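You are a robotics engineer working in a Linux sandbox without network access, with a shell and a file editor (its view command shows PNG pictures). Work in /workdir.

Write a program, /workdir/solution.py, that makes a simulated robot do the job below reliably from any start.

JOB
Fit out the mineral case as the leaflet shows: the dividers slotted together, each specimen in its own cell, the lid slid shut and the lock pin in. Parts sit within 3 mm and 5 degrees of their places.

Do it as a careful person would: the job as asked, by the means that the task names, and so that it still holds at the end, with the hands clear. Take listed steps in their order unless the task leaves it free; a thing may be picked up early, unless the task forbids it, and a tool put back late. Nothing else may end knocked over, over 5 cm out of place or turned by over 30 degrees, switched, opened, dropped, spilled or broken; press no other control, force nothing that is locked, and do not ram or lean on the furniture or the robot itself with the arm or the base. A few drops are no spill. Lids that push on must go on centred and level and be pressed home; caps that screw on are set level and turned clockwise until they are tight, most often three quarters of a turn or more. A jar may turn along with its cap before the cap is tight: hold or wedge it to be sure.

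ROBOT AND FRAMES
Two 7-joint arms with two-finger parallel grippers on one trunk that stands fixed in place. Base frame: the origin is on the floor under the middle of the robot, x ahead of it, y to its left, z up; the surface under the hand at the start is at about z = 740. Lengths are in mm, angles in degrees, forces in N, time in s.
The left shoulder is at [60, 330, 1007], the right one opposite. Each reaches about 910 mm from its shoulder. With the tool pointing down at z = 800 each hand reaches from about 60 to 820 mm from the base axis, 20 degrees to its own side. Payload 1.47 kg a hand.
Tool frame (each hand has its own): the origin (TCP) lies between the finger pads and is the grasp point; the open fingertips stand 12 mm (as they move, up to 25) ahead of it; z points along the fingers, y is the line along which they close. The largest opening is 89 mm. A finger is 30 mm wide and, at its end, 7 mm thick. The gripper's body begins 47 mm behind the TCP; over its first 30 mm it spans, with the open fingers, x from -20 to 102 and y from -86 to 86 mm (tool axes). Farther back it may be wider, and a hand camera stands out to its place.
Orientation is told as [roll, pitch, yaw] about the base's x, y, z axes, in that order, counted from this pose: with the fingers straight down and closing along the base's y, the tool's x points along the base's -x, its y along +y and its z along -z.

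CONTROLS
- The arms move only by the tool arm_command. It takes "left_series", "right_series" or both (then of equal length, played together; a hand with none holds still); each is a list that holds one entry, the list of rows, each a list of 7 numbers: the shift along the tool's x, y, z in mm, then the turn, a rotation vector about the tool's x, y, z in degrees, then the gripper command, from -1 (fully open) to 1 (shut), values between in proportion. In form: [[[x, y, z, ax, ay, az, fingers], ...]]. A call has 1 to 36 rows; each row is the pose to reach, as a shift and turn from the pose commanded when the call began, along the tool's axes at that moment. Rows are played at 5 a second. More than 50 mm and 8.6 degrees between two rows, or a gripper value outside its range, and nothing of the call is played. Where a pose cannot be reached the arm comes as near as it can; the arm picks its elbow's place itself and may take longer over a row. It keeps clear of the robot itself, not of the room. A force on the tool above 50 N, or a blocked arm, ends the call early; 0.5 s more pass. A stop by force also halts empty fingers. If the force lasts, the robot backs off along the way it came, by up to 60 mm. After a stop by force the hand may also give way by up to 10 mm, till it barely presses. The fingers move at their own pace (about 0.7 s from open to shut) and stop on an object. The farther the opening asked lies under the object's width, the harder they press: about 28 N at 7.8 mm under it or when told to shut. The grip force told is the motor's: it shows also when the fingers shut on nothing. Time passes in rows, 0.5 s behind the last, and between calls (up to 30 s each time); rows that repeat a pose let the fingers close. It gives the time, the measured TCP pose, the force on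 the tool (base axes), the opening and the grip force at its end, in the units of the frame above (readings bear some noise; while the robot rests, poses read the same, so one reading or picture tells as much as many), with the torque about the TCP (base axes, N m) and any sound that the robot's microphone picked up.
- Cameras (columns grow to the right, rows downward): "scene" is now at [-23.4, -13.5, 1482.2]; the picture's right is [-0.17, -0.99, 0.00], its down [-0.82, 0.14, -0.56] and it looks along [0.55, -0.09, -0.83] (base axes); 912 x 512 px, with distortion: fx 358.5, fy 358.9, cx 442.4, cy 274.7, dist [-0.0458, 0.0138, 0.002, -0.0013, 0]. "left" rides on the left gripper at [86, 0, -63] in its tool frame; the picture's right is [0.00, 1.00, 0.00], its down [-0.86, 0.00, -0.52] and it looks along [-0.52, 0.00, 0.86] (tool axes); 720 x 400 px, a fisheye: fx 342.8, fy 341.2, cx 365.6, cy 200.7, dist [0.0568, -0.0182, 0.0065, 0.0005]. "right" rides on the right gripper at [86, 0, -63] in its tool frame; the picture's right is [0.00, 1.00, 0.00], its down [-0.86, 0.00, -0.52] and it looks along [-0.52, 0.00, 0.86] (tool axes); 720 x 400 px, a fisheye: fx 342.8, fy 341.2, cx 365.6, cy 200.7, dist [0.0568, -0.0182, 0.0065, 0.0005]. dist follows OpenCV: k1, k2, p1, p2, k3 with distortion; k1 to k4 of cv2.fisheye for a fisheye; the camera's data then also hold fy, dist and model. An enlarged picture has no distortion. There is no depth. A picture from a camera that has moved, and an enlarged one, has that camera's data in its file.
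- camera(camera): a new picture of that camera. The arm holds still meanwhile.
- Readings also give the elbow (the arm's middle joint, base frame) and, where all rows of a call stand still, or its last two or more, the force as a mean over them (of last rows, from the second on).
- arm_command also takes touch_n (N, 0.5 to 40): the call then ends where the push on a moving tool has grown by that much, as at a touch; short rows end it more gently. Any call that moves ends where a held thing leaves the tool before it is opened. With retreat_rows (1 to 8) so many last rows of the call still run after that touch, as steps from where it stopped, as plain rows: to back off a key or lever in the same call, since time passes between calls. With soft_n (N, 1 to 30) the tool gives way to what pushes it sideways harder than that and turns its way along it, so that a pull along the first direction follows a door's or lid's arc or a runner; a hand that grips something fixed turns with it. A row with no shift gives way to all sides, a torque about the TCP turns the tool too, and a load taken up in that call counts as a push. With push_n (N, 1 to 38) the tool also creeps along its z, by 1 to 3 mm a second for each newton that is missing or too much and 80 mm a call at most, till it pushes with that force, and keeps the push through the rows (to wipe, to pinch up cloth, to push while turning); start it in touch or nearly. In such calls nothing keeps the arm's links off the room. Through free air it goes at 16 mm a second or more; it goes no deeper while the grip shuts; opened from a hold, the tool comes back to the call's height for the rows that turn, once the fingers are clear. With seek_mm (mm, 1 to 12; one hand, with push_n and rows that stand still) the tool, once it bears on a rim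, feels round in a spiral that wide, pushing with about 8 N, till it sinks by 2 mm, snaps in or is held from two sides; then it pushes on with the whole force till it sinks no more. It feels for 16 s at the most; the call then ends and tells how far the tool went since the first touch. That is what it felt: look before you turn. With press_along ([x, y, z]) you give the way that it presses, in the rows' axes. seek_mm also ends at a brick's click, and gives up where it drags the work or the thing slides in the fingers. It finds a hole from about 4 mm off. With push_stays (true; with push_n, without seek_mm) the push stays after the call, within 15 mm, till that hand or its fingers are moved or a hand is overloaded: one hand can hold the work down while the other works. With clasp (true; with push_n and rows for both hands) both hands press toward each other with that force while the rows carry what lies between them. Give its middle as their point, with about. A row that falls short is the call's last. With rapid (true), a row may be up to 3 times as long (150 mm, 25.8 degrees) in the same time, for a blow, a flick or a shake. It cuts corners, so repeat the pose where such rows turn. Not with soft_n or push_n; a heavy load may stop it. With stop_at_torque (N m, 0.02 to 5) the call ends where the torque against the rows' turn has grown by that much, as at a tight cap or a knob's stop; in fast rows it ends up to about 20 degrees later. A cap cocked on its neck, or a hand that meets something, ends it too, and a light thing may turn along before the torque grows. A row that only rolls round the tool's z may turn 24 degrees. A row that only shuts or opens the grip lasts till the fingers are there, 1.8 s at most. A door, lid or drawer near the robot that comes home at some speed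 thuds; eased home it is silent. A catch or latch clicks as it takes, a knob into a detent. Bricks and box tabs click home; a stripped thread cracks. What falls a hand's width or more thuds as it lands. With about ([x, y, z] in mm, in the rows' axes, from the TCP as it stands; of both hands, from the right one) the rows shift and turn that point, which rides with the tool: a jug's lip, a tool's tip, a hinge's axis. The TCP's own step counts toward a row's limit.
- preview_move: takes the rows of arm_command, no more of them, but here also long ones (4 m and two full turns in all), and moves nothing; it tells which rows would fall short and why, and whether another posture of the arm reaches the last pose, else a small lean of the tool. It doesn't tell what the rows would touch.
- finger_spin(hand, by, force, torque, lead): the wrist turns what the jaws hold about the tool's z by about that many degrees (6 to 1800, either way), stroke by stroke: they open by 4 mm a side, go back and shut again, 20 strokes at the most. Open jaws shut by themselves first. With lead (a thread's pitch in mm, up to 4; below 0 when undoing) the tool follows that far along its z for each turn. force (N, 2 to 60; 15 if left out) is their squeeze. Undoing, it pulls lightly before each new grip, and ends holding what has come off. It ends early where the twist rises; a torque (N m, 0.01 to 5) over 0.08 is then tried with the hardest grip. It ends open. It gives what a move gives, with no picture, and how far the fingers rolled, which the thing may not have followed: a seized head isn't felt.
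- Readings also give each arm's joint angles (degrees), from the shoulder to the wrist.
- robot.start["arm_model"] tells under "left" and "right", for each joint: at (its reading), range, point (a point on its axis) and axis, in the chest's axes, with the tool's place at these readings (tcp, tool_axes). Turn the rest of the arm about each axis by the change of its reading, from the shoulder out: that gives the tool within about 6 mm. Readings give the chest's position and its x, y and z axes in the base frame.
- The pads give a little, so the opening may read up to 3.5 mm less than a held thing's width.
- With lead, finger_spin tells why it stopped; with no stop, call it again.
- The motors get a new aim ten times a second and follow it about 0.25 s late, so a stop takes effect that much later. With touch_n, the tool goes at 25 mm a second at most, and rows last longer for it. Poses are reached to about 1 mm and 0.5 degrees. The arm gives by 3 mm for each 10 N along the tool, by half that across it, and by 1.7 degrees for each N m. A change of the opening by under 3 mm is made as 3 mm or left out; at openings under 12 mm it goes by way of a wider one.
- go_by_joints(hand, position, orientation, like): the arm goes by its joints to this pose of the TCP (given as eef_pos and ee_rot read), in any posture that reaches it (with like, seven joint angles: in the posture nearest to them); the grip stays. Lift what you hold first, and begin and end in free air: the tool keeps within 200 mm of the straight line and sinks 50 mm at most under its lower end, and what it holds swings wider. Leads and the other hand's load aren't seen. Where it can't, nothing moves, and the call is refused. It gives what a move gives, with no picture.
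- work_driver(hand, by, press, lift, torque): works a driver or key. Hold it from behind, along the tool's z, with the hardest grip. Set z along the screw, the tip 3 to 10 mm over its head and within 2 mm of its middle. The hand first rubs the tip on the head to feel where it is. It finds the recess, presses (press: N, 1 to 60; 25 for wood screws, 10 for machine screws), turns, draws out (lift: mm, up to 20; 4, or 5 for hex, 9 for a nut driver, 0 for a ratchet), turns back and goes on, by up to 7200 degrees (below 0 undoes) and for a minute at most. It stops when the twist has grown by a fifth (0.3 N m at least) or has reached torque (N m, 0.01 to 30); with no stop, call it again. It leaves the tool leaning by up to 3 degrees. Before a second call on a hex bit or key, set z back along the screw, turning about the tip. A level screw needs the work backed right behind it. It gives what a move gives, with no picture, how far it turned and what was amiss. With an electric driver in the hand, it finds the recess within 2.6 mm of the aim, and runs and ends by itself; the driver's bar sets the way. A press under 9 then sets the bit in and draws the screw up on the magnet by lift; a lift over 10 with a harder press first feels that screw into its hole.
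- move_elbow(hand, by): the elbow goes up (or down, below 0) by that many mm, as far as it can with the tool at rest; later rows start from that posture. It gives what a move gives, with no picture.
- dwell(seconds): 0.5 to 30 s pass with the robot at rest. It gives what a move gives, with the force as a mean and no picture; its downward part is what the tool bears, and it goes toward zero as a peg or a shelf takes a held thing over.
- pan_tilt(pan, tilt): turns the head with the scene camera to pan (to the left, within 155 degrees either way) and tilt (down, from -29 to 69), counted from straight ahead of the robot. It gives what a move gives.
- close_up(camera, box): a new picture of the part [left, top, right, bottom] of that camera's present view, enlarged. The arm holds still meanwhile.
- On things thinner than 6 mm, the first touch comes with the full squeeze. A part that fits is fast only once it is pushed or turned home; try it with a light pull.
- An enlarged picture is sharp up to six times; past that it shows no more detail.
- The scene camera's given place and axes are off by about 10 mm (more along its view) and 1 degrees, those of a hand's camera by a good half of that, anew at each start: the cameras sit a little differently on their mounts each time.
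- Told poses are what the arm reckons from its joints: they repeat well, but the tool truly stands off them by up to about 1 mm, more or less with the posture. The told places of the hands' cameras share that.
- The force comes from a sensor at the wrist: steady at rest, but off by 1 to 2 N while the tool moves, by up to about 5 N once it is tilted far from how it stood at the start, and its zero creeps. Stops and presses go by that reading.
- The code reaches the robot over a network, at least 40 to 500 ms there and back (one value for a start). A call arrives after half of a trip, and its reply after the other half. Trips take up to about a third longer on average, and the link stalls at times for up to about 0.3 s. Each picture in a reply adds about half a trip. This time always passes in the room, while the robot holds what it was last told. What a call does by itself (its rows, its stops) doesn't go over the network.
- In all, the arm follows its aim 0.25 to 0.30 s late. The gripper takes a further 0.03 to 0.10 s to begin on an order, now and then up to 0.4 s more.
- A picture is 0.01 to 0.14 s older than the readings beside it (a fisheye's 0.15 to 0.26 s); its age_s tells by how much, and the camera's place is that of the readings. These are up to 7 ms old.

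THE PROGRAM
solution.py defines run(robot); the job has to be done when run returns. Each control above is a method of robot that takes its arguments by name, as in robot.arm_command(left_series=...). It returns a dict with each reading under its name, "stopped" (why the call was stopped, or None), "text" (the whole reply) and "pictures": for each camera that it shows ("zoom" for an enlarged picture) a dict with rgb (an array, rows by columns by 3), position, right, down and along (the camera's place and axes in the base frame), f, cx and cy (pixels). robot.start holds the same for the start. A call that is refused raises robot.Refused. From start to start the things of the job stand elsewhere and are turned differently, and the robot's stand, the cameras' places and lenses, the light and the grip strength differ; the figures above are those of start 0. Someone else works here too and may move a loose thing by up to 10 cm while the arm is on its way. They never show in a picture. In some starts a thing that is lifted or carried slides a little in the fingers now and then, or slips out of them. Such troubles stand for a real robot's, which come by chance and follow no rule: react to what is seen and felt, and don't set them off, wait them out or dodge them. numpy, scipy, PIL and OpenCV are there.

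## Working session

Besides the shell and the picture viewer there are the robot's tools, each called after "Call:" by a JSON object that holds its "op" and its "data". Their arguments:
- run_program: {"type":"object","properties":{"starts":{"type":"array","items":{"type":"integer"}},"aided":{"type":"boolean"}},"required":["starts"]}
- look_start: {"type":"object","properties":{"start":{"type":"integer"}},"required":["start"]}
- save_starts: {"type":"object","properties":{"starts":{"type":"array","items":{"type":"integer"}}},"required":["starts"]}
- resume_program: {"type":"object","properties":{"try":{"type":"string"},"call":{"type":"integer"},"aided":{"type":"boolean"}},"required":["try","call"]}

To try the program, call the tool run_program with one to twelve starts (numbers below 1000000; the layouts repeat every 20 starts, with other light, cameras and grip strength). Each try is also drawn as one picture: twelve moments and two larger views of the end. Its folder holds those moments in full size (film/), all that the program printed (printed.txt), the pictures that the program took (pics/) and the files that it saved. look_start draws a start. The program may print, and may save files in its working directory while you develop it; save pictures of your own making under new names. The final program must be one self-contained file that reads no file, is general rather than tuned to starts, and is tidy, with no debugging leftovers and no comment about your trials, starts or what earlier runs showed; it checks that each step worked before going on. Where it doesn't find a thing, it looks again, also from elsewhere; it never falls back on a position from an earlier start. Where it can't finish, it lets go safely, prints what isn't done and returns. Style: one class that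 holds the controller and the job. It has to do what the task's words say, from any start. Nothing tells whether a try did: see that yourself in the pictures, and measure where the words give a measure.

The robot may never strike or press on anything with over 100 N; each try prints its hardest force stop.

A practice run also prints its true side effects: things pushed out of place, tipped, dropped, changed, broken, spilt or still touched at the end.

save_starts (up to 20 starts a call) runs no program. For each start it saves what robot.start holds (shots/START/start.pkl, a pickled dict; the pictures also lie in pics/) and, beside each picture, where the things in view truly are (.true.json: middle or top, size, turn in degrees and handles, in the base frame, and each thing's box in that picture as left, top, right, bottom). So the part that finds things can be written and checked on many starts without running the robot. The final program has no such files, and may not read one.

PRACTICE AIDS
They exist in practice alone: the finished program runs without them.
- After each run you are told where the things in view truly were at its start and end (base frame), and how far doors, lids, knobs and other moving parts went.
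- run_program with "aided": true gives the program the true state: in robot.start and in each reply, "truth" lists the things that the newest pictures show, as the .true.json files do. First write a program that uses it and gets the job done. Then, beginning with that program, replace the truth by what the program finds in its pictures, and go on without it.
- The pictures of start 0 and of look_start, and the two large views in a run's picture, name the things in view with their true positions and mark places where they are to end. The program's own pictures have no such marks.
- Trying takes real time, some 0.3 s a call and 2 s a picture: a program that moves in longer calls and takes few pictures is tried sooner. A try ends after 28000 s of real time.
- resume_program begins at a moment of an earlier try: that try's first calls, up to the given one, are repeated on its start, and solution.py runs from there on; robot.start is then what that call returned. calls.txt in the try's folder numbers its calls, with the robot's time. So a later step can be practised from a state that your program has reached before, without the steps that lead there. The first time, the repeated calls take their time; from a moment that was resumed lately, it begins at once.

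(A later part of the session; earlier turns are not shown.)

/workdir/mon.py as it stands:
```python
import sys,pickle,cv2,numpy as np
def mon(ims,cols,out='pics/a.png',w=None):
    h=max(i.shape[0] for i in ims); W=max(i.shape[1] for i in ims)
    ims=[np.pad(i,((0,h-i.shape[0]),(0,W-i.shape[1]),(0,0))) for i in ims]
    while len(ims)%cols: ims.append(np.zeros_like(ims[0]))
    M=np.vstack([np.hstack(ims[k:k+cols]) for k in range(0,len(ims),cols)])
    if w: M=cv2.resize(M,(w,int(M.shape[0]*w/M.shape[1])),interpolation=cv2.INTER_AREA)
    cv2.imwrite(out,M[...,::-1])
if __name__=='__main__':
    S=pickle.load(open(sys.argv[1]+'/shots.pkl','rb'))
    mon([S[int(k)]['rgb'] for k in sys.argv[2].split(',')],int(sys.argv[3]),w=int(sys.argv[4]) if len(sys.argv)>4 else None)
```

```bash
cd /workdir; cat src/60_table.py src/70_case.py
```

```text
    # ---------------------------------------------------------------- the map of the table

    def map_table(self):
        """Marks all that is not bare felt, and measures the distances to the cards that stand behind."""
        points = self.lattice(np.eye(4), MAP_X, MAP_Y, TABLE)
        rgb = cv2.GaussianBlur(self.sample(self.look("scene"), points)[0], (0, 0), 0.8) + 10.0
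        middle = (abs(points[..., 0] - 540.0) < 110.0) & (abs(points[..., 1]) < 350.0)
        tone = np.log(rgb / np.median(rgb[middle], 0))
        hue = tone - tone.mean(-1, keepdims=True)
        other = ndimage.binary_opening((norm(hue, axis=-1) > 0.13) | (tone.mean(-1) > 0.5), np.ones((2, 2)))
        patches, _ = ndimage.label(ndimage.binary_opening(~other, np.ones((3, 3))))
        self.occupied = ~np.isin(patches, patches[middle & (patches > 0)])
        if self.loose.get("lid"):
            self.occupied |= self.area(self.loose["lid"][0], 130.0, 94.0)
        pale = ndimage.binary_fill_holes((tone[..., 2] > 0.6) & (points[..., 0] > 560.0) | (points[..., 0] > 990.0))
        self.to_cards = 5.0 * ndimage.distance_transform_edt(~ndimage.binary_opening(pale, np.ones((15, 15))))

    def area(self, pose, half_x, half_y):
        """The map's cells within a rectangle about this pose."""
        local = self.lattice(inv(pose), MAP_X, MAP_Y)
        return (abs(local[..., 0]) < half_x) & (abs(local[..., 1]) < half_y)

    @staticmethod
    def map_at(layer, points):
        rows, columns = (np.clip(np.round((points[..., k] - axis[0]) / 5.0).astype(int), 0, len(axis) - 1)
                         for k, axis in ((1, MAP_Y), (0, MAP_X)))
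        return layer[rows, columns]

    def clear_of_cards(self, points, margin):
        """The cards lean back, so a point may lie the farther behind their feet the higher it is."""
        return self.map_at(self.to_cards, points - np.outer(points[:, 2] - TABLE, (CARD_SLOPE, 0, 0))).min() > margin

    def specimen_areas(self):
        return {name: self.area(poses[0], 33.0, 33.0) for name, poses in self.loose.items() if name in CELLS and poses}

    def free_spots(self, near, room, taken=False):
        """Spots of bare felt with that much room round them; the near and roomy ones come first."""
        blocked = np.any([self.occupied | taken | self.area(self.case, 130.0, 100.0), *self.specimen_areas().values()], 0)
        clearance = 5.0 * ndimage.distance_transform_edt(np.pad(~blocked, 1))[1:-1:3, 1:-1:3]
        points = self.lattice(np.eye(4), MAP_X, MAP_Y, TABLE)[::3, ::3][clearance > room]
        cost = norm(points[:, :2] - near[:2], axis=1) - 4.0 * np.minimum(clearance[clearance > room], room + 25.0)
        return points[np.argsort(cost)]

    # ---------------------------------------------------------------- finding the parts

    def table_views(self):
        self.park()
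        return [self.look("scene", corners((x - 190, x + 190), (y - 270, y + 270), TABLE))
                for x in (380, 680) for y in (320, -90, -500)]

    def survey(self):
        """Finds the case and all loose parts with the scene camera."""
        views = self.table_views()
        fit = self.find(self.case_model(), views, self.case, 130.0, np.arange(-30, 31, 2), 2.0)
        if norm(step_of(inv(self.case) @ fit.pose)) > 4.0:
            self.case = fit.pose
        left = [kind for number, (kind, _) in enumerate(DIVIDER_SEATS) if number not in self.seated]
        whole = flat(540.0, -100.0, TABLE, 0.0), (330.0, 680.0)
        self.loose = {name: self.spot(name, views, *whole) for name in {*left, "pin", "lid"}}
        self.map_table()
        self.loose.update(self.spot_specimens([name for name in CELLS if name not in self.filled], views, *whole))

    def beside_case(self, pose, margin):
        x, y, _ = abs(apply(inv(self.case), pose[:3, 3]))
        return x > 122.5 + margin or y > 92.0 + margin

    def spot(self, name, views, frame, span):
        """Places where a part seems to lie, the likeliest first."""
        if name in CELLS:
            return self.spot_specimens([name], views, frame, span).get(name, [])
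        model = self.models[name]
        if name == "lid":
            found = self.search(model, views, frame, span, np.arange(0, 360, 2), 2.5, 8, 60.0)
            least = 0.65 if self.lid_on else 0.5
            return [it.pose for it in found if self.beside_case(it.pose, 40.0) and it.match > least][:2]
        frame = frame @ shift(0, 0, 7.0)
        if name == "pin":
            found = self.search(model, views, frame, span, np.arange(0, 360, 10), 1.5, 12, 40.0)
            return [it.pose for it in found if self.beside_case(it.pose, 0.0) and it.match > 0.35][:3]
        found = self.search(model, views, frame, span, np.arange(0, 180, 1.5), 1.5, 8, 20.0)
        return [it.pose for it in found if self.beside_case(it.pose, 10.0) and it.match > 0.45][:4]

    def spot_specimens(self, names, views, frame, span):
        """Finds specimens by their square bases and shares these names out among them by their colours."""
        model = self.models["base"]
        known = [poses[0] for name, poses in self.loose.items() if name in CELLS and name not in names and poses]
        found = [it for it in self.search(model, views, frame, span, np.arange(0, 90, 6), 1.5, 24, 55.0)
                 if it.match > 0.6 and self.beside_case(it.pose, 15.0) and self.map_at(self.to_cards, it.pose[:3, 3])
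                 and all(norm((it.pose - other)[:2, 3]) > 20.0 for other in known)]
        if not (found and names):
            return {}
        poses = [self.track(model, it.pose, views).pose for it in found]
        unlike = np.array([self.unlikeness(self.colour(views, pose), names) for pose in poses])
        cost = np.minimum(unlike, 6.0) + 0.05 * unlike - [[it.match] for it in found]
        return {names[column]: [self.label_to_front(views, poses[row], 1.55)]
                for row, column in zip(*linear_sum_assignment(cost))}

    def colour(self, views, pose):
        """A specimen's colour against that of its own base, which cancels the light's."""
        def values(points):
            return np.concatenate([rgb[shown] for rgb, shown in (self.sample(view, points) for view in views)] + [np.ones((1, 3))])

        across = np.linspace(-7.0, 7.0, 8)
        mineral = values(np.vstack([self.lattice(pose, across, across, z) for z in (10, 14, 18)]))
        base = values(np.vstack([self.lattice(pose @ rot("z", turn), np.linspace(-20, 20, 15), [20.0], BASE_TOP)
                                 for turn in (0, 90, 180, 270)]))
        return np.log((np.median(mineral, 0) + 10.0) / (np.percentile(base, 65, axis=0) + 10.0))

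    @staticmethod
    def unlikeness(colour, names):
        off = np.array([colour - COLOURS[name] for name in names])
        return np.hypot(norm(off - off.mean(1, keepdims=True), axis=1) / 0.12, off.mean(1) / 0.3)

    def label_to_front(self, views, pose, threshold):
        """Turns a specimen's pose so that the side with the print is its front. If no side
        shows print above the threshold, the label lies behind the mineral."""
        sides, prints = [pose @ rot("z", turn) for turn in (0, 90, 180, 270)], []
        strip = self.lattice(np.eye(4), np.arange(-14.0, 14.1, 0.5), np.arange(-21.0, -16.9, 0.5), BASE_TOP)
        for side in sides:
            contrasts, seen = [], 0.0
            for view in views:
                tone, shown = self.sample(view, apply(side, strip), view.tone.mean(-1))
                shown &= ~self.hidden(strip.reshape(-1, 3), apply(inv(side), self.eye(view)[:3, 3]),
                                      [(-14, 14, -13, 15, BASE_TOP, 28)]).reshape(shown.shape)
                seen = max(seen, shown.mean())
                if shown.mean() > 0.4:
                    change = 100.0 * abs(tone[:, 2:] - tone[:, :-2]) / tone[:, 1:-1]
                    contrasts.append(np.percentile(change[shown[:, 1:-1]], 65))
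            prints.append(max(contrasts, default=threshold - 0.3 * seen))
        return sides[int(np.argmax(prints))]

    @staticmethod
    def printed(name):
        """A name as ink, much as its label bears it."""
        letters = []
        for letter in name.upper():
            glyph = cv2.putText(np.zeros((60, 60), np.uint8), letter, (5, 45), cv2.FONT_HERSHEY_TRIPLEX, 1.5, 255, 2)
            left, _, width, _ = cv2.boundingRect(glyph)
            letters.append(cv2.resize(glyph[:, left - 1:left + width + 1], (LETTER_WIDTHS.get(letter, 30), 60)))
        return np.hstack(letters) / np.float32(255.0)

    @staticmethod
    def word_shape(ink):
        """A word's pattern of ink, whatever its size, as a unit vector."""
        left, top, width, height = cv2.boundingRect((ink > 0.55).astype(np.uint8))
        ink = ink[top:top + max(height, 1), left:left + max(width, 1)]
        ink = cv2.GaussianBlur(cv2.resize(ink, (128, 16), interpolation=cv2.INTER_AREA), (0, 0), 1.5, sigmaY=1.0)
        ink = (ink - ink.mean(1, keepdims=True)).ravel()
        return ink / (norm(ink) + 1e-6)

    def read_label(self, view, pose):
        """The name on a specimen's label, or None if it cannot be read, and its pose with the label in front."""
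        strip = self.lattice(np.eye(4), np.arange(-18.4, 18.4, 0.2), np.arange(-16.6, -21.5, -0.2), BASE_TOP + 0.5)
        best = 0.55, None, self.label_to_front([view], pose, 6.0)
        for side in (pose @ rot("z", turn) for turn in (0, 90, 180, 270)):
            grey = self.sample(view, apply(side, strip))[0].mean(-1) + 1.0
            ink = 1.0 - grey / cv2.morphologyEx(grey, cv2.MORPH_CLOSE, np.ones((1, 25), np.uint8))
            shape = self.word_shape(ink / max(np.percentile(ink, 97), 0.1))
            best = max(best, *((shape @ word, name, side) for name, word in self.words.items()), key=lambda it: it[0])
        return best[1:]

    def candidates(self, name):
        """Where to look for a part: where it was seen, where a new survey sees it, and where
        the hands' cameras see it from above."""
        yield from list(self.loose.get(name, []))
        self.survey()
        yield from list(self.loose.get(name, []))
        behind = self.case[:2, 3] + (150.0, 0.0)
        for x, y in [behind] + [(x, y) for y in (-550, -200, 100, 380) for x in (420, 640)]:
            for hand in SHOULDER if y < 0 else reversed(SHOULDER):
                if (pose := self.viewpoint(hand, (x, y, TABLE), 220.0)) is not None:
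                    self.go(hand, pose, FULL_GAP)
                    yield from self.spot(name, [self.look(hand)], flat(x - 30.0, y, TABLE, 0.0), (170.0, 260.0))[:1]
                    break

    def inspect(self, hand, name, pose):
        """A part's exact pose from a close-up, or None if it is not about there. If a specimen's label
        bears another name, the two have been mistaken for each other, and the other's place is returned."""
        model = self.models["base" if name in CELLS else name]
        view = self.look(hand, np.vstack([apply(shift(*offset) @ pose, model.points)
                                          for offset in corners((-15, 15), (-15, 15))]))
        if name in DIVIDER_LENGTH:
            fit = self.find(model, [view], pose, (25.0, 14.0), np.arange(-3, 3.1, 1), 1.0, spread=FLAT_ON_TABLE)
        elif name == "lid":
            fit = self.find(model, [view], pose, 25.0, np.arange(-4, 4.1, 1), 1.5, spread=FLAT_ON_TABLE)
        else:
            fit = self.find(model, [view], pose, 22.0, np.arange(-20, 21, 4), 1.0,
                            spread=ON_TABLE if name == "pin" else FLAT_ON_TABLE)
        if fit.score < 0.7:
            return None
        read, pose = self.read_label(view, fit.pose) if name in CELLS else (None, fit.pose)
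        if read in (None, name):
            return pose
        self.loose[name], self.loose[read] = self.loose.get(read, []), [pose]
        return next((other for other in self.loose[name] if norm((other - pose)[:2, 3]) > 20.0), None)

    def approach(self, name, plan, opening, distance):
        """Brings a hand over a part. plan names the hand and the grip for a pose of the part."""
        for pose in self.candidates(name):
            for _ in range(4):
                if (choice := plan(pose)) is None:
                    break
                hand, grip = choice
                self.go(hand, pose @ grip @ shift(0, 0, -distance), opening)
                expected, pose = pose, self.inspect(hand, name, pose)
                if pose is None:
                    break
                if norm(step_of(inv(expected) @ pose)) < 15.0:
                    others = [other for other in self.loose.get(name, []) if norm((other - pose)[:2, 3]) > 20.0]
                    self.loose[name] = [pose] + others
                    return hand, grip, pose
        raise RuntimeError("it is nowhere to be seen within reach")

    # ---------------------------------------------------------------- the case

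    def prepare(self):
        """Finds the case, calibrates all three cameras on it and surveys the table."""
        for hand in reversed(SHOULDER):
            self.go_by_joints(hand, *PARKED[hand])
        self.active = None
        self.robot.pan_tilt(pan=-6.0, tilt=54.0)
        self.lens["scene"] = self.robot.camera(camera="scene")["pictures"]["scene"]
        model = self.case_model()
        found = self.search(model, self.table_views(), flat(520.0, -100.0, TABLE, 0.0), (300.0, 500.0),
                            np.arange(0, 180, 2), 2.5, 3, 120.0)
        for pose in (candidate.pose @ rot("z", turn) for candidate in found for turn in (180, 0, 180, 0)):
            self.case = pose
            if self.calibrate("right"):
                break
        else:
            raise RuntimeError("the case is nowhere to be seen")
        self.require(self.calibrate("left") or self.calibrate("left"), "the left camera does not see the case")
        self.park()
        view = self.look("scene", apply(self.case, CASE_OUTLINE), 30.0)
        fit = self.sight_case(view, self.case, 50.0, (-20, -10, 0, 10, 20))
        self.require(fit.score > 0.5, "the scene camera does not see the case")
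        self.adjust_camera("scene", model, self.case, [(view, fit)], (0, 0, 0, 0, 0, 0), (10, 10, 15, 1, 1, 1, 0.3))
        self.survey()

    def sight_case(self, view, pose, span, heights):
        """The case as a camera sees it whose place is not yet known exactly."""
        return max((self.find(self.case_model(), [view], pose @ shift(0, 0, height), span, np.arange(-4, 4.1, 1),
                              1.5, 4, NEARLY_LEVEL) for height in heights), key=lambda fit: fit.score)

    def lacks_hole(self, view, case):
        """The case's ends are much alike, but only one has the lock's dark hole."""
        rgb, shown = self.sample(view, self.lattice(case, HOLE_X + np.array([-1.5, 0.0, 1.5]), [-6.5, 0.0, 6.5], LEDGE))
        before, middle, after = rgb.sum(-1) + 10.0
        return shown.all() and (middle > 0.72 * np.minimum(before, after)).all()

    def calibrate(self, hand):
        """Looks at the case from five sides and corrects the hand's camera so that they agree."""
        self.use(hand)
        model, case, sightings = self.case_model(), self.case, []
        for distance, turn, side in ((200, 0, -60), (200, 0, 60), (160, 80, 0), (160, -80, 0), (130, 0, 0)):
            if (pose := self.viewpoint(hand, case[:3, 3], distance, turn, side)) is None:
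                continue
            if not self.travel(hand, pose, CRUISE, FULL_GAP) and norm((self.aim[hand] - pose)[:3, 3]) > 40.0:
                continue
            view = self.look(hand, apply(case, 1.2 * CASE_OUTLINE + (0, 0, RIM)))
            if sightings:
                fit = self.sight_case(view, case, 30.0, (-1.5, 1.5))
            else:
                rough = self.search(model, [view], case, 110.0, np.arange(-4, 4.1, 2), 2.5)[0].pose
                fit = self.sight_case(view, rough, 25.0, np.arange(-18.0, 18.1, 4.5))
            if fit.score > 0.6 and not self.lacks_hole(view, fit.pose):
                case = flat(*fit.pose[:3, 3], yaw_of(fit.pose))
                sightings.append((view, fit))
            elif not sightings:
                return False
        if len(sightings) < 4:
            return False
        self.case = flat(*case[:2, 3], TABLE, yaw_of(case))
        for _ in range(2):
            self.case = self.adjust_camera(hand, model, self.case, sightings, (30, 30, 0, 0, 0, 5), (6, 6, 6, 1, 1, 1, 1))
            sightings = [(view, self.track(model, self.case, [view], (1, 1, 1, 0.3, 0.3, 0.3), 1.5)) for view, _ in sightings]
        if all(fit.score > 0.6 and norm(step_of(inv(self.case) @ fit.pose)) < 2.5 for _, fit in sightings):
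            return True
        self.correction[hand] = np.zeros(7)
        return False

    def refit_case(self, view):
        """Follows a small shift of the case. Tells whether the view shows it there."""
        fit = self.track(self.case_model(), self.case, [view], FLAT_ON_TABLE, 2.5)
        if fit.score > 0.5:
            self.case = flat(*fit.pose[:2, 3], TABLE, yaw_of(fit.pose))
        return fit.score > 0.5

    def locate_case(self, hand):
        """Looks from high up for a case that has been shifted."""
        pose = self.viewpoint(hand, self.case[:3, 3], 210.0)
        self.require(pose is not None, "the case is out of sight")
        self.go(hand, pose)
        fit = self.find(self.case_model(), [self.look(hand)], self.case, 120.0, np.arange(-30, 31, 2), 2.0)
        self.require(fit.score > 0.5, "the case is not where it was")
        self.case = fit.pose

    def bring_case(self, suitable):
        """Slides the case over the felt, if need be, till it stands where suitable(case, spare) holds."""
        for _ in range(8):
            if suitable(self.case, 0.0):
                return
            self.survey()
            path = self.plan_slide(suitable)
            swept = np.any([self.area(pose, 135.0, 105.0) for pose in path[2:]], 0)
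            in_the_way = [name for name, area in self.specimen_areas().items()
                          if (area & swept & ~self.area(self.case, 140.0, 110.0)).any()]
            for name in in_the_way:
                self.relay(name, *self.approach(name, lambda pose: self.choose(SPECIMEN_GRIPS, [pose]), 46.0, 65.0), swept)
            self.slide_case(path)
        raise RuntimeError("the case could not be brought within reach")

    def plan_slide(self, suitable):
        """The cheapest path to a suitable pose, in steps of 10 mm and 6 degrees. It keeps to bare
        felt, but at a price it crosses specimens, which can be moved, and the strip that the case hides."""
        own = self.area(self.case, 140.0, 110.0)
        eye = np.array(self.lens["scene"]["position"])
        shadow = shift(*(self.case[:2, 3] - eye[:2]) * RIM / (eye[2] - TABLE - RIM), 0.0) @ self.case
        doubtful = np.any([self.area(shadow, 148.0, 115.0) & (self.to_cards > 50.0), *self.specimen_areas().values()], 0)
        fixed = self.occupied & ~own & ~ndimage.binary_dilation(doubtful, iterations=2)
        turns, steps = np.arange(-180.0, 181.0, 6.0), np.arange(-300.0, 301.0, 10.0)
        places = self.lattice(shift(*self.case[:3, 3]), steps, steps)
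        reach = np.arange(-170.0, 171.0, 5.0)
        cost = []
        for turn in turns:
            local = self.lattice(rot("z", -yaw_of(self.case) - turn), reach, reach)
            footprint = ((abs(local[..., 0]) < 132.0) & (abs(local[..., 1]) < 101.0)).astype(np.float32)
            blocked, hindered = (self.map_at(cv2.filter2D(layer.astype(np.float32), -1, footprint), places) > 0.5
                                 for layer in (fixed, doubtful & ~own))
            cost.append(1.0 + 10.0 * hindered + 1e4 * blocked)
        cost = np.array(cost)
        index = np.arange(cost.size).reshape(cost.shape)
        first, second = (np.concatenate([np.delete(index, end, axis).ravel() for axis in range(3)]) for end in (-1, 0))
        graph = csr_matrix((cost.flat[first] + cost.flat[second], (first, second)), (cost.size, cost.size))
        distance, before = csgraph.dijkstra(graph, False, cost.size // 2, True, limit=5e3)

        def state(node):
            turn, row, column = np.unravel_index(node, cost.shape)
            return np.r_[places[row, column], yaw_of(self.case) + turns[turn]]

        goals = index[::2, ::2, ::2][np.isfinite(distance).reshape(cost.shape)[::2, ::2, ::2]]
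        nodes = [next((node for node in goals[np.argsort(distance[goals])] if suitable(flat(*state(node)), 15.0)), None)]
        self.require(nodes[0] is not None, "there is no room to slide the case to")
        while before[nodes[0]] >= 0:
            nodes.insert(0, before[nodes[0]])
        states = np.pad([state(node) for node in nodes], ((1, 1), (0, 0)), "edge")
        return [flat(*smooth) for smooth in ndimage.uniform_filter1d(states, 3, 0, mode="nearest")]

    def slide_case(self, path):
        """Pinches a wall and takes the case along the path for as long as that grip can follow."""
        def steps(option):
            hand, grip = option
            return next((k for k, pose in enumerate(path) if not self.usable(hand, pose @ grip, 3.0)), len(path))

        hand, grip = max(((hand, grip) for hand in SHOULDER for grip in WALL_GRIPS), key=steps)
        path = path[:steps((hand, grip))]
        self.require(len(path) > 2, "no wall of the case is within reach")
        self.go(hand, self.case @ grip @ shift(0, 0, -70), 25.0)
        view = self.look(hand)
        fit = self.find(self.case_model(), [view], self.case, 10.0, (-2, -1, 0, 1, 2), 1.0)
        self.require(fit.score > 0.5, "the case is not where it was")
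        self.grasp(hand, fit.pose @ grip, (4.0, 13.0), 25.0)
        self.load = None
        arrived = self.move(hand, *(pose @ grip for pose in path), stride=7.0, turn=3.0)
        self.case = self.aim[hand] @ inv(grip)
        self.case = flat(*self.case[:2, 3], TABLE, yaw_of(self.case))
        self.release(hand, 25.0)
        self.locate_case(hand)
        self.require(arrived, "the case stuck on its way")

    def fillable(self, case, spare):
        """Whether the right hand reaches all cells."""
        return all(self.choose(SQUARE_GRIPS, [case @ cell], ["right"], spare) for cell in CELLS.values())

    def lid_way(self, case):
        return [case @ shift(x, 0.0, LEDGE) for x in (240.0, 120.0, 0.0)]

    def closable(self, case, spare):
        """Whether a hand can take the lid from where it lies and slide it in, and the pin can follow."""
        outline = apply(case, corners((122.5, 240.0, 365.0), (-86, 86), LEDGE))
        front = MAP_X[np.argmin(self.occupied.all(0))]
        return (outline[:, 0].min() > front - 60.0 + spare and self.clear_of_cards(outline, 20.0 + spare)
                and any(self.can_lean(hand, case @ PIN_SEAT, spare) for hand in SHOULDER)
                and any(self.choose([grip], self.loose["lid"][:1], [hand])
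                        and self.choose([grip], self.lid_way(case), [hand], spare)
                        for grip in LID_GRIPS for hand in SHOULDER))

    def align(self, hand, seat, held, height, measure):
        """Carries the load to that height over its seat in the case and finds both again.
        measure(view, pose) tells the load's true pose. Returns its pose in the tool's frame."""
        for _ in range(3):
            self.carry(hand, shift(0, 0, height) @ self.case @ seat @ inv(held))
            view = self.look(hand, apply(self.aim[hand], [(92, 0, 11), (-50, 0, 11), (20, 80, 40), (20, -80, 40)]), 0.0)
            if self.refit_case(view):
                return inv(view.tool) @ measure(view, view.tool @ held)
            self.locate_case(hand)
        raise RuntimeError("the case is not to be seen under the hand")
```

```bash
cd /workdir; cat src/80_job.py; cat lab.py off.py
```

```text
    # ---------------------------------------------------------------- dividers

    def seat_divider(self, number):
        self.bring_case(self.fillable)
        kind, seat = DIVIDER_SEATS[number]
        self.take_divider(kind)
        for _ in range(3):
            if self.enter_divider(kind, seat):
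                self.release("right", 14.0)
                self.seated.append(number)
                return
            wall = self.case @ WALL_TOPS[kind]
            level = wall @ self.better_end(kind, wall) @ DIVIDER_GRIP[kind]
            self.carry("right", shift(0, 0, 25) @ level)
            self.feel("right", shift(0, 0, -8) @ level, 10.0)
        raise RuntimeError("it does not go into its slots")

    def better_end(self, kind, pose):
        """The turn to that end of a divider at which the right wrist grips it more easily."""
        return min((np.eye(4), rot("z", 180.0)), key=lambda end: abs(self.roll("right", pose @ end @ DIVIDER_GRIP[kind])))

    def take_divider(self, kind):
        hand, grip, pose = self.approach(
            kind, lambda pose: self.choose([self.better_end(kind, pose) @ DIVIDER_GRIP[kind]], [pose], ["right"]), 18.0, 110.0)
        self.grasp(hand, pose @ grip, (1.0, 6.0), 14.0)
        self.lift(hand)
        self.loose[kind].pop(0)

    def enter_divider(self, kind, seat):
        """Lowers the divider in the right hand into its slots, and tells whether it is down in them.
        It has 1 mm of play between the walls, so its ends go in one after the other."""
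        hand, half, end = "right", DIVIDER_LENGTH[kind] / 2.0, self.better_end(kind, self.case @ seat)
        held = self.align(hand, seat @ end @ shift(6, 0, 0), inv(DIVIDER_GRIP[kind]), 58.0,
                          lambda view, pose: self.held_divider(view, pose, half))

        def hover(along, height, dip):
            return (self.case @ seat @ shift(along - half, 0, height) @ rot("y", -dip) @ shift(half, 0, 0)
                    @ end @ inv(held))

        dip = 4.0 if kind == "short" else 1.0
        self.move(hand, hover(2.5, 51.0, dip))
        if not self.move(hand, hover(2.5, 39.0, dip), hover(-0.5, 38.0, dip), hover(-0.5, 27.0, dip),
                         hover(0.0, 26.0, 0.0), stride=1.8, turn=1.5, touch_n=6.0):
            return False
        above = self.feel(hand, hover(0.0, -4.0, 0.0), 6.0, 3.0) - 4.0
        if 2.5 < above < 14.0:
            self.feel(hand, hover(0.0, -8.0, 0.0), 20.0)
            self.move(hand, shift(0, 0, 4) @ self.aim[hand])
            above = self.feel(hand, hover(0.0, -4.0, 0.0), 6.0) - 4.0
        return above < 3.5 and self.gap(hand) > 1.5

    def held_divider(self, view, pose, half):
        """The end that lies under the camera tells where the divider is."""
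        sides = self.outline([((1 - half, -2, 20), (12 - half, -2, 20), 0.5),
                              ((12 - half, 2, 20), (1 - half, 2, 20), 0.5)], 0.0)
        end = [((-half, 1.0, 0), (-half, -1.0, 0), 0.1)]
        for edges, spread in ((sides, (0, 5, 0, 0, 0, 0)), (end, (10, 0, 0, 0, 0, 0))):
            pose = self.track(self.edge_model(edges, [], SHADES["wood on green"]), pose, [view], spread, 5.0).pose
        return pose

    # ---------------------------------------------------------------- specimens

    def place_specimen(self, name):
        self.bring_case(self.fillable)

        def direct(pose):
            return self.choose(SQUARE_GRIPS, [pose, self.case @ CELLS[name]], ["right"]) or self.choose(
                SQUARE_GRIPS, [pose, self.case @ CELLS[name]], ["left"])

        def plan(pose):
            return direct(pose) or self.choose(SPECIMEN_GRIPS, [pose])

        for _ in range(4):
            hand, grip, pose = self.approach(name, plan, 46.0, 65.0)
            if tilt_of(grip) < 1.0 and abs(grip[1, 1]) > 0.9 and self.usable(hand, self.case @ CELLS[name] @ grip):
                break
            self.relay(name, hand, grip, pose)
        else:
            raise RuntimeError("no hand reaches both it and its cell")
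        held = self.pick_specimen(hand, grip, pose)
        for _ in range(3):
            held = self.align(hand, CELLS[name], held, 52.0, self.held_specimen)
            goal = self.case @ CELLS[name] @ inv(held)
            self.move(hand, shift(0, 0, 49) @ goal)
            self.feel(hand, shift(0, 0, 25) @ goal, 4.0, 4.0)
            if self.feel(hand, shift(0, 0, 15) @ goal, 3.0, 1.5) < 1.5 and self.feel(hand, shift(0, 0, -1.5) @ goal, 4.0) < 6.0:
                self.release(hand, self.gap(hand) + 5.0, 75.0)
                self.filled.append(name)
                del self.loose[name]
                self.refit_case(self.look(hand))
                return
        raise RuntimeError("it does not go into its cell")

    def pick_specimen(self, hand, grip, pose):
        """Lifts a specimen and returns its pose in the tool's frame."""
        self.grasp(hand, pose @ grip, (14.0, 36.0), 46.0)
        self.lift(hand, 15.0)
        view = self.look(hand, apply(self.aim[hand] @ inv(grip), corners((-32, 32), (-32, 32))))
        fit = self.find(self.models["specimen"], [view], view.tool @ inv(grip) @ shift(0, 2, 0), 6.0,
                        np.arange(-12, 13, 3), 0.7, 4, (5, 5, 3, 0, 0, 10))
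        return inv(view.tool) @ fit.pose

    def held_specimen(self, view, pose):
        """A specimen can slide in the fingers only along their pads."""
        model = self.models["specimen"]
        fits = [self.track(model, pose @ shift(x, 0, z), [view], (5, 0, 5, 0, 0, 0), 1.5)
                for z in (0, -2, -4, -6, 2) for x in (0, -3, 3)]
        fit = max(fits, key=lambda fit: fit.score - 0.01 * norm(fit.pose[:3, 3] - pose[:3, 3]))
        return self.track(model, fit.pose, [view], (1, 1, 0, 0, 0, 3), 0.7).pose

    def relay(self, name, hand, grip, pose, taken=False):
        """Moves a specimen to a free spot from which the right hand can take it to its cell.
        If there is none, it moves another one away from such a spot instead."""
        cell = self.case @ CELLS[name]
        upright = [option for option in SQUARE_GRIPS if self.usable("right", cell @ option)] or SQUARE_GRIPS

        def first_suitable(spots, spare):
            places = (flat(*spot, yaw_of(pose) + turn) for spot in spots
                      for turn in (0, 30, -30, 60, -60, 90, -90, 135, -135, 180))
            return next((place for place in places if self.usable(hand, place @ grip, 10.0)
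                         and self.choose(upright, [place], ["right"], spare)), None)

        for room, spare in ((48.0, 40.0), (42.0, 10.0)):
            place = first_suitable(self.free_spots((pose[:3, 3] + cell[:3, 3]) / 2.0, room, taken), spare)
            if place is not None:
                self.grasp(hand, pose @ grip, (14.0, 40.0), 46.0)
                self.lift(hand)
                self.set_down(hand, place @ grip)
                self.loose[name] = [place]
                return
        others = [other for other in self.specimen_areas() if hand == "left" and other != name
                  and first_suitable([self.loose[other][0][:3, 3]], 30.0) is not None]
        self.require(others, "there is no free spot to pass it on")
        other = min(others, key=lambda other: self.loose[other][0][1, 3])
        self.relay(other, *self.approach(other, lambda it: self.choose(SPECIMEN_GRIPS, [it], ["right"]), 46.0, 65.0))

    # ---------------------------------------------------------------- lid and pin

    def slide_lid(self):
        if self.loose["lid"] or not self.lid_on:
            self.lid_on = False
            self.enter_lid()
        for _ in range(3):
            lid = self.sight_lid()
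            out = apply(inv(self.case), lid[:3, 3])[0]
            if out < 1.2:
                return
            choice = self.choose(LID_GRIPS, [lid, self.case @ shift(0, 0, LEDGE)])
            self.require(choice, "the lid's handle is out of reach")
            hand, grip = choice
            self.go(hand, lid @ grip @ shift(0, 0, -40), 36.0)
            self.grasp(hand, lid @ grip, (11.0, 19.0), 36.0)
            self.load = None
            self.feel(hand, self.case @ shift(-3.0, 0, LEDGE) @ grip, 12.0, 4.0)
            self.release(hand, 36.0)
        raise RuntimeError("the lid does not shut")

    def enter_lid(self):
        """Takes the lid by its handle, leads its nose into the grooves and slides it along them."""
        hand, _, _ = self.approach("lid", lambda pose: self.choose(LID_GRIPS, [pose]), 36.0, 150.0)
        self.locate_case(hand)
        self.bring_case(self.closable)
        hand, grip, pose = self.approach(
            "lid", lambda pose: self.choose(LID_GRIPS, [pose, *self.lid_way(self.case)]), 36.0, 150.0)
        self.grasp(hand, pose @ grip, (11.0, 19.0), 36.0)
        self.lift(hand)

        def nose_at(x, y, z, dip, skew):
            return self.case @ flat(x, y, LEDGE + z, skew) @ rot("y", -dip) @ shift(-LID_NOSE, 0, 0) @ grip

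        ready = shift(0, 0, 20) @ nose_at(*LID_ENTRY[0])
        if abs(self.roll(hand, ready) - self.roll(hand, self.aim[hand])) > 40.0:
            for end in (self.aim[hand], ready):
                self.carry(hand, flat(420.0, SHOULDER[hand][1], CRUISE, 180.0 - self.roll(hand, end) - yaw_of(grip))
                           @ shift(*-grip[:3, 3]) @ grip)
        self.carry(hand, ready)
        view = self.look(hand)
        grip = inv(self.held_lid(view, view.tool @ inv(grip))) @ view.tool
        free = self.force(hand)
        for point in LID_ENTRY:
            short = self.feel(hand, nose_at(*point), 4.0, 3.0 if point[0] > 90 else 4.0)
            if short > 3.0 or (self.force(hand) - free) @ self.case[:3, 0] > 2.5:
                if self.gap(hand) > 1.5:
                    self.move(hand, self.case @ shift(135.0 - LID_NOSE, 0, LEDGE + 1.0) @ grip, stride=6.0)
                self.lid_on = self.gap(hand) < 1.5 and point[0] < 80
                raise RuntimeError("the lid does not run in its grooves")
        self.load, self.lid_on, self.loose["lid"] = None, True, []
        self.feel(hand, nose_at(LID_NOSE - 2.5, 0.0, 0.4, 0.0, 0.0), 8.0)
        self.release(hand, 36.0)

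    def held_lid(self, view, pose):
        handle = shift(HOLE_X, 0.0, 10.0)
        starts = [(0, y, z, roll, 0, 0) for roll in (0, 2, -2, 4, -4, 6, -6) for z in (0, -3, -6) for y in (0, 3, -3)]
        fits = [self.track(self.models["lid"], pose @ handle @ nudge(start) @ inv(handle), [view],
                           (1, 3, 3, 0, 0.1, 0.1), 1.5, handle[:3, 3]) for start in starts]
        return max(fits, key=lambda fit: fit.score - 0.02 * norm(step_of(inv(pose) @ fit.pose))).pose

    def sight_lid(self, hands=tuple(SHOULDER)):
        """Finds the case again, and returns the pose of the lid in its grooves."""
        lid = self.case @ shift(0, 0, LEDGE)
        choice = self.choose(grips(HOLE_X - 30.0, 0, 140.0, (180, 90, 270, 0)), [lid], hands)
        self.require(choice, "the lid is out of sight")
        hand, above = choice
        self.go(hand, lid @ above, FULL_GAP)
        view = self.look(hand)
        fit = self.find(self.case_model(), [view], self.case, 15.0, (-2, -1, 0, 1, 2), 1.0, spread=FLAT_ON_TABLE)
        self.require(fit.score > 0.5, "the case is not where it was")
        self.case = flat(*fit.pose[:2, 3], TABLE, yaw_of(fit.pose))
        fit = self.find(self.models["lid in grooves"], [view], fit.pose @ shift(110, 0, LEDGE), (115.0, 3.0), (0,),
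                        1.0, 6, (10, 1, 0, 0, 0, 0.5))
        self.require(fit.score > 0.5, "the lid is not seen in its grooves")
        return flat(*fit.pose[:2, 3], TABLE + LEDGE, yaw_of(fit.pose))

    def can_lean(self, hand, pin, spare=0.0):
        """Whether the hand can take the leaning grip on the pin, with the lean across its forearm."""
        pose = pin @ LEANING_PIN_GRIP
        return self.usable(hand, pose, spare) and 45.0 + spare < abs(self.roll(hand, pose)) < 135.0 - spare

    def lock_lid(self):
        if not self.pin_in:
            self.insert_pin()
        above = self.press_pin()
        self.pin_in = above > -5.0
        self.require(abs(above) < 2.5, "the pin is not home")

    def insert_pin(self):
        """The pin lies flat and has to end upright, so it is gripped with the tool leaning by about
        half a right angle, and put in with the tool leaning the other way."""
        self.survey()
        hand = next((hand for hand in SHOULDER if self.can_lean(hand, self.case @ PIN_SEAT)), None)
        self.require(hand, "the lock's hole is out of reach")
        seat = self.sight_lid([hand]) @ shift(0, 0, -LEDGE) @ PIN_SEAT
        pose = self.lay_pin_ready(hand)
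        goal = pose @ LEANING_PIN_GRIP
        self.go(hand, shift(0, 0, 60) @ goal, 32.0)
        self.move(hand, shift(0, 0, 12) @ goal)
        self.require(self.feel(hand, shift(0, 0, -8) @ goal, 3.0, 2.0) < 16.0, "the fingers met something beside the pin")
        self.move(hand, shift(0, 0, 1) @ self.aim[hand])
        self.shut(hand, (10.0, 16.0), 32.0)
        view = self.look(hand, apply(pose, corners((-30, 40), (-30, 30))))
        fit = self.track(self.models["pin"], pose, [view])
        self.require(fit.score > 0.5, "the pin is not seen in the fingers")
        held = inv(view.tool) @ fit.pose
        self.require(self.move(hand, shift(0, 0, 25) @ self.aim[hand], stride=7.0), "it was lost as it was lifted")
        self.carry(hand, shift(0, 0, PIN_SHAFT + 30.0) @ seat @ inv(held))
        self.move(hand, shift(0, 0, PIN_SHAFT + 5.0) @ seat @ inv(held))
        view = self.look(hand, apply(seat, corners((-45, 15), (-30, 30))))
        held = inv(view.tool) @ self.track(self.models["pin"], view.tool @ held, [view], (5, 2, 0, 0, 0, 3), 4.0).pose
        for miss in [0.0] + [radius * 1j ** quarter for radius in (2.0, 2.5 + 2.5j, 4.5) for quarter in range(4)]:
            goal = seat @ shift(0, miss.imag, miss.real) @ inv(held)
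            self.move(hand, shift(0, 0, PIN_SHAFT + 4.0) @ goal)
            if self.feel(hand, shift(0, 0, 12) @ goal, 4.0, 2.0) < 6.0:
                break
            self.move(hand, shift(0, 0, 6) @ self.aim[hand])
        else:
            raise RuntimeError("the pin does not find its hole")
        self.require(self.gap(hand) > 1.5, "it was lost on the way")
        self.release(hand, 24.0)
        self.pin_in = True

    def lay_pin_ready(self, hand):
        """Lays the pin where that hand has room to take it with the leaning grip, unless it lies so."""
        def ready(pose, spare):
            behind = self.lattice(pose, np.arange(-180.0, -35.0, 10.0), np.arange(-70.0, 71.0, 10.0))
            return self.can_lean(hand, pose, spare) and not self.map_at(self.occupied, behind).any()

        def plan(pose):
            return self.choose(PIN_GRIPS, [pose], [hand]) or self.choose(PIN_GRIPS, [pose])

        for _ in range(4):
            taker, grip, pose = self.approach("pin", plan, 32.0, 75.0)
            if taker == hand and ready(pose, 0.0):
                return pose
            places = [flat(x, y, TABLE + 7.0, self.bearing(hand, shift(x, y, 0)) + turn)
                      for x, y, _ in self.free_spots(pose[:3, 3], 50.0) for turn in (-90, 90)]
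            place = next((place for place in places if ready(place, 25.0) and self.usable(taker, place @ grip, 10.0)
                          and self.choose(PIN_GRIPS, [place], [hand], 25.0)), None)
            if place is None and taker != hand:
                place = next((place for place in places if self.usable(taker, place @ grip, 10.0)
                              and self.choose(PIN_GRIPS, [place], [hand], 25.0)), None)
            self.require(place is not None, "there is no room to take the pin up")
            self.grasp(taker, pose @ grip, (10.0, 16.0), 32.0, 14.0)
            self.lift(taker)
            self.set_down(taker, place @ grip)
            self.loose["pin"] = [place]
        raise RuntimeError("the pin does not stay where it is laid")

    def press_pin(self):
        """Presses where the pin's head belongs with the shut fingers. Returns how far it then stands
        above its place; if there is no pin, that is below zero."""
        top = grips(HOLE_X, 0, LEDGE + HANDLE_TOP + PIN_HEAD + 3.0, (180, 90, 270, 0))
        choice = self.choose(top, [self.case], sorted(SHOULDER, key=lambda hand: hand != self.active))
        self.require(choice, "the pin's head is out of reach")
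        hand, goal = choice[0], self.case @ choice[1]
        self.go(hand, shift(0, 0, 30) @ goal, 0.0)
        above = self.feel(hand, shift(0, 0, -7) @ goal, 6.0) - 7.0
        if above > 1.5:
            self.feel(hand, shift(0, 0, -12) @ goal, 30.0)
            self.move(hand, shift(0, 0, 5) @ self.aim[hand])
            above = self.feel(hand, shift(0, 0, -7) @ goal, 6.0) - 7.0
        self.move(hand, shift(0, 0, 50) @ goal)
        return above

    # ---------------------------------------------------------------- the job

    def let_go(self):
        """Puts back what the working hand still holds, and draws the hand clear."""
        hand = self.active
        if hand is None:
            return
        if self.load and self.gap(hand) > 1.5:
            try:
                self.set_down(hand, self.load.origin)
                return
            except RuntimeError as trouble:
                print(f"It could not be put back: {trouble}.")
        self.release(hand, max(self.grip[hand], self.gap(hand) + 8.0))

    def attempt(self, step, *arguments):
        """Does a step; after trouble it lets go, looks at the table anew and tries again."""
        for number in range(5):
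            try:
                if number and step != self.prepare:
                    self.survey()
                step(*arguments)
                return True
            except (RuntimeError, self.robot.Refused) as trouble:
                print(f"{step.__name__}{arguments}: {trouble}.")
                self.let_go()
        return False

    def run(self):
        steps = [("finding the case", self.prepare)]
        steps += [(f"divider {number + 1}", self.seat_divider, number) for number in range(len(DIVIDER_SEATS))]
        steps += [(name, self.place_specimen, name) for name in CELLS]
        steps += [("the lid", self.slide_lid), ("the pin", self.lock_lid)]
        while steps and self.attempt(*steps[0][1:]):
            steps.pop(0)
        self.park()
        print("Not done: " + ", ".join(step[0] for step in steps) if steps else "The case is fitted out and locked.")


def run(robot):
    MineralCaseJob(robot).run()
import sys,time,pickle,traceback,os,copy; sys.path.insert(0,'/workdir')
import main
from main import *
np.set_printoptions(suppress=True,precision=2,linewidth=200)
def ps(P): return 'None' if P is None else '(%.1f %.1f %.1f | yaw %.2f tilt %.1f)'%(*P[:3,3],yaw_of(P),tilt_of(P))
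STATE=('correction','active','load','occupied','to_cards','case','loose','seated','filled','lid_on','pin_in','grip')
class Tap:
    def __init__(s,robot): s.r=robot; s.n=0; s.f=open('log.txt','w',buffering=1); s.start=robot.start; s.Refused=robot.Refused; s.truth=robot.start.get('truth')
    def __getattr__(s,name):
        def call(**kw):
            s.n+=1; arg=' '.join('%s=%s'%(k.replace('_series',''),len(v[0]) if k.endswith('series') else (np.round(v,1).tolist() if isinstance(v,(list,float)) else v)) for k,v in kw.items() if k not in('orientation','like'))
            try: r=getattr(s.r,name)(**kw)
            except s.Refused as e: s.f.write(f'#{s.n} {name} {arg} REFUSED {e}\n'); raise
            s.truth=r.get('truth',s.truth)
            h=kw.get('hand') or ('left' if 'left_series' in kw else 'right' if 'right_series' in kw else s.job.active or 'right')
            if name=='dwell': pass
            elif name in('camera','close_up'): s.f.write(f'#{s.n} {name} {kw["camera"]}\n')
            elif h+'_eef_pos' in r:
                ex=[x for x in r['text'].split('\n') if not x.startswith(('left_','right_','chest','head','clock','stopped','right joints','left joints'))]
                s.f.write(f"#{s.n} t{r['clock']} {name.replace('arm_command','')} {arg} -> {r[h+'_eef_pos']} {r[h+'_ee_rot']} F{r[h+'_force']} {'T'+str(r[h+'_torque']) if norm(r[h+'_force'])>2 else ''} gap {r[h+'_finger_gap']} q{np.round(r[h+'_joint angles']).astype(int).tolist()} {'STOP '+r['stopped'] if r['stopped'] else ''} {'EX '+str(ex) if ex else ''}\n")
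            else: s.f.write(f"#{s.n} {name} {r['text'][:400]}\n")
            return r
        return call
class Lab(MineralCaseJob):
    def __init__(s,robot):
        if not robot.start.get('pictures',{}).keys()>={'scene','left','right'}: robot.start['pictures']={}
        super().__init__(Tap(robot)); s.robot.job=s; s.depth=0; s.skip=None; s.t0=time.time()
    def resume(s,run,call):
        st=pickle.load(open(f'/workdir/runs/{run}/state{call}.pkl','rb')); s.skip=st.pop('step'); vars(s).update(st); return s
    def log(s,*a): s.robot.f.write('   '+' '.join(ps(x) if getattr(x,'shape',0)==(4,4) else str(x) for x in a)+'\n')
    def view_of(s,camera,picture):
        v=super().view_of(camera,picture); v.n=s.robot.n; return v
    def look(s,*a,**k):
        v=super().look(*a,**k)
        d={k:x for k,x in vars(v).items() if k not in('rgb','tone')}; d['jpg']=cv2.imencode('.jpg',v.rgb.astype(np.uint8)[...,::-1],[1,95,cv2.IMWRITE_JPEG_SAMPLING_FACTOR,cv2.IMWRITE_JPEG_SAMPLING_FACTOR_444])[1]
        d['state']={k:getattr(s,k) for k in('correction','case','seated','filled','lid_on','loose')}; d['truth']=s.robot.truth; d['by']=sys._getframe(1).f_code.co_name; d['step']=getattr(s,'step',None)
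        with open('views.pkl','ab') as f: pickle.dump(d,f)
        return v
    def true(s,name): return [a for a in s.robot.truth or [] if name in a['name']]
    def fitlog(s,f,what,model,pose,a,k):
        by=sys._getframe(2).f_code.co_name; s.depth+=1
        try: r=f(*a,**k)
        finally: s.depth-=1
        if not s.depth and by not in('spot_specimens','<genexpr>','calibrate','measure') and not (by=='<listcomp>' and sys._getframe(3).f_code.co_name=='held_specimen') and by!='<listcomp>' and by not in('held_specimen','held_lid','held_divider'): s.log(what,by,ps(r.pose),'moved',step_of(inv(pose)@r.pose).round(1),'score %.2f/%d'%(r.score,r.seen))
        return r
    def track(s,model,pose,*a,**k): return s.fitlog(super().track,'track',model,pose,(model,pose,*a),k)
    def find(s,model,views,frame,*a,**k): return s.fitlog(super().find,'find',model,frame,(model,views,frame,*a),k)
    def sight_case(s,*a): r=super().sight_case(*a); s.log('sight',r.pose,'%.2f'%r.score); return r
    def align(s,h,seat,held,*a): r=super().align(h,seat,held,*a); s.log('held moved',step_of(inv(held)@r).round(1)); return r
    def held_lid(s,v,p): r=super().held_lid(v,p); s.log('held lid',step_of(inv(p)@r).round(1)); return r
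    def feel(s,*a,**k): r=super().feel(*a,**k); s.log('feel',sys._getframe(1).f_code.co_name,'left %.1f'%r); return r
    def adjust_camera(s,c,*a): r=super().adjust_camera(c,*a); s.log('camera',c,s.correction[c],r); return r
    def survey(s): super().survey(); s.log('SURVEY',s.case,{k:[p[:2,3].round().tolist() for p in v[:1]] for k,v in s.loose.items()})
    def require(s,c,msg):
        if not c: s.log('TROUBLE',msg)
        super().require(c,msg)
    def attempt(s,step,*a):
        s.step=(step.__name__,a)
        if s.skip and s.skip!=s.step: return True
        s.skip=None
        s.log('=====',step.__name__,a,'after call',s.robot.n,'real %.0f'%(time.time()-s.t0))
        pickle.dump({**{k:getattr(s,k) for k in STATE+('lens','aim')},'step':s.step},open(f'state{s.robot.n}.pkl','wb'))
        return super().attempt(step,*a)
    def run(s):
        try: super().run()
        except Exception: s.log(traceback.format_exc()); print(traceback.format_exc()[-400:]); return
        s.step=('end',()); s.look('scene',apply(s.case,1.2*CASE_OUTLINE)); c=s.true('case')
        if c:
            C=flat(*c[0]['centre'][:2],TABLE,c[0]['yaw']); out=[]
            for a in s.robot.truth[1:]:
                n=a['name'].split()[0]; p=apply(inv(C),a['centre'])
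                if n in CELLS: out.append('%s %s %d'%(n[:3],(p-CELLS[n][:3,3]).round().astype(int).tolist(),wrap(a['yaw']-c[0]['yaw'])))
                else: out.append('%s %s'%(n[0],p.round().astype(int).tolist()))
            s.log('END','; '.join(out))
def load_views(run):
    V={}
    with open(run+'/views.pkl','rb') as f:
        while True:
            try: d=pickle.load(f)
            except EOFError: break
            V[d['n']]=Lazy(**d)
    return V
class Lazy(SimpleNamespace):
    def __getattr__(v,k):
        if k not in('rgb','tone'): raise AttributeError(k)
        v.rgb=cv2.imdecode(v.jpg,1)[...,::-1].astype(np.float32); v.tone=cv2.GaussianBlur(np.sqrt(v.rgb+4.0),(0,0),0.9); return getattr(v,k)
from lab import *
from mon import mon
def job_for(start):
    return MineralCaseJob(SimpleNamespace(start=pickle.load(open(f'/workdir/shots/{start%20}/start.pkl','rb'))))
def views_of(J,run):
    V=[]
    for p in pickle.load(open(run+'/shots.pkl','rb')):
        v=J.view_of(p['cam'],p); v.tag=p.get('tag'); v.truth=p.get('truth'); v.obj=p.get('obj'); v.gap=p.get('gap'); V.append(v)
    return V
def replay(run):
    import glob
    run=glob.glob(f'/workdir/runs/{run}')[0]
    J=job_for(int(run.split('start')[-1].split('_')[0])); return J,load_views(run)
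def at(J,v):
    for k,x in v.state.items(): setattr(J,k,x)
    return v
def draw(J,v,items,im=None):
    im=v.rgb.astype(np.uint8).copy() if im is None else im
    for m,P in items:
        W=apply(P,m.points);uv=J.project(v,W);ok=J.shows(v,W,uv)&J.in_sight(m,apply(inv(P),J.eye(v)[:3,3]))
        for u in uv[ok]: cv2.circle(im,tuple((u*8).round().astype(int).tolist()),9,(0,255,255),-1,cv2.LINE_AA,3)
    return im
```

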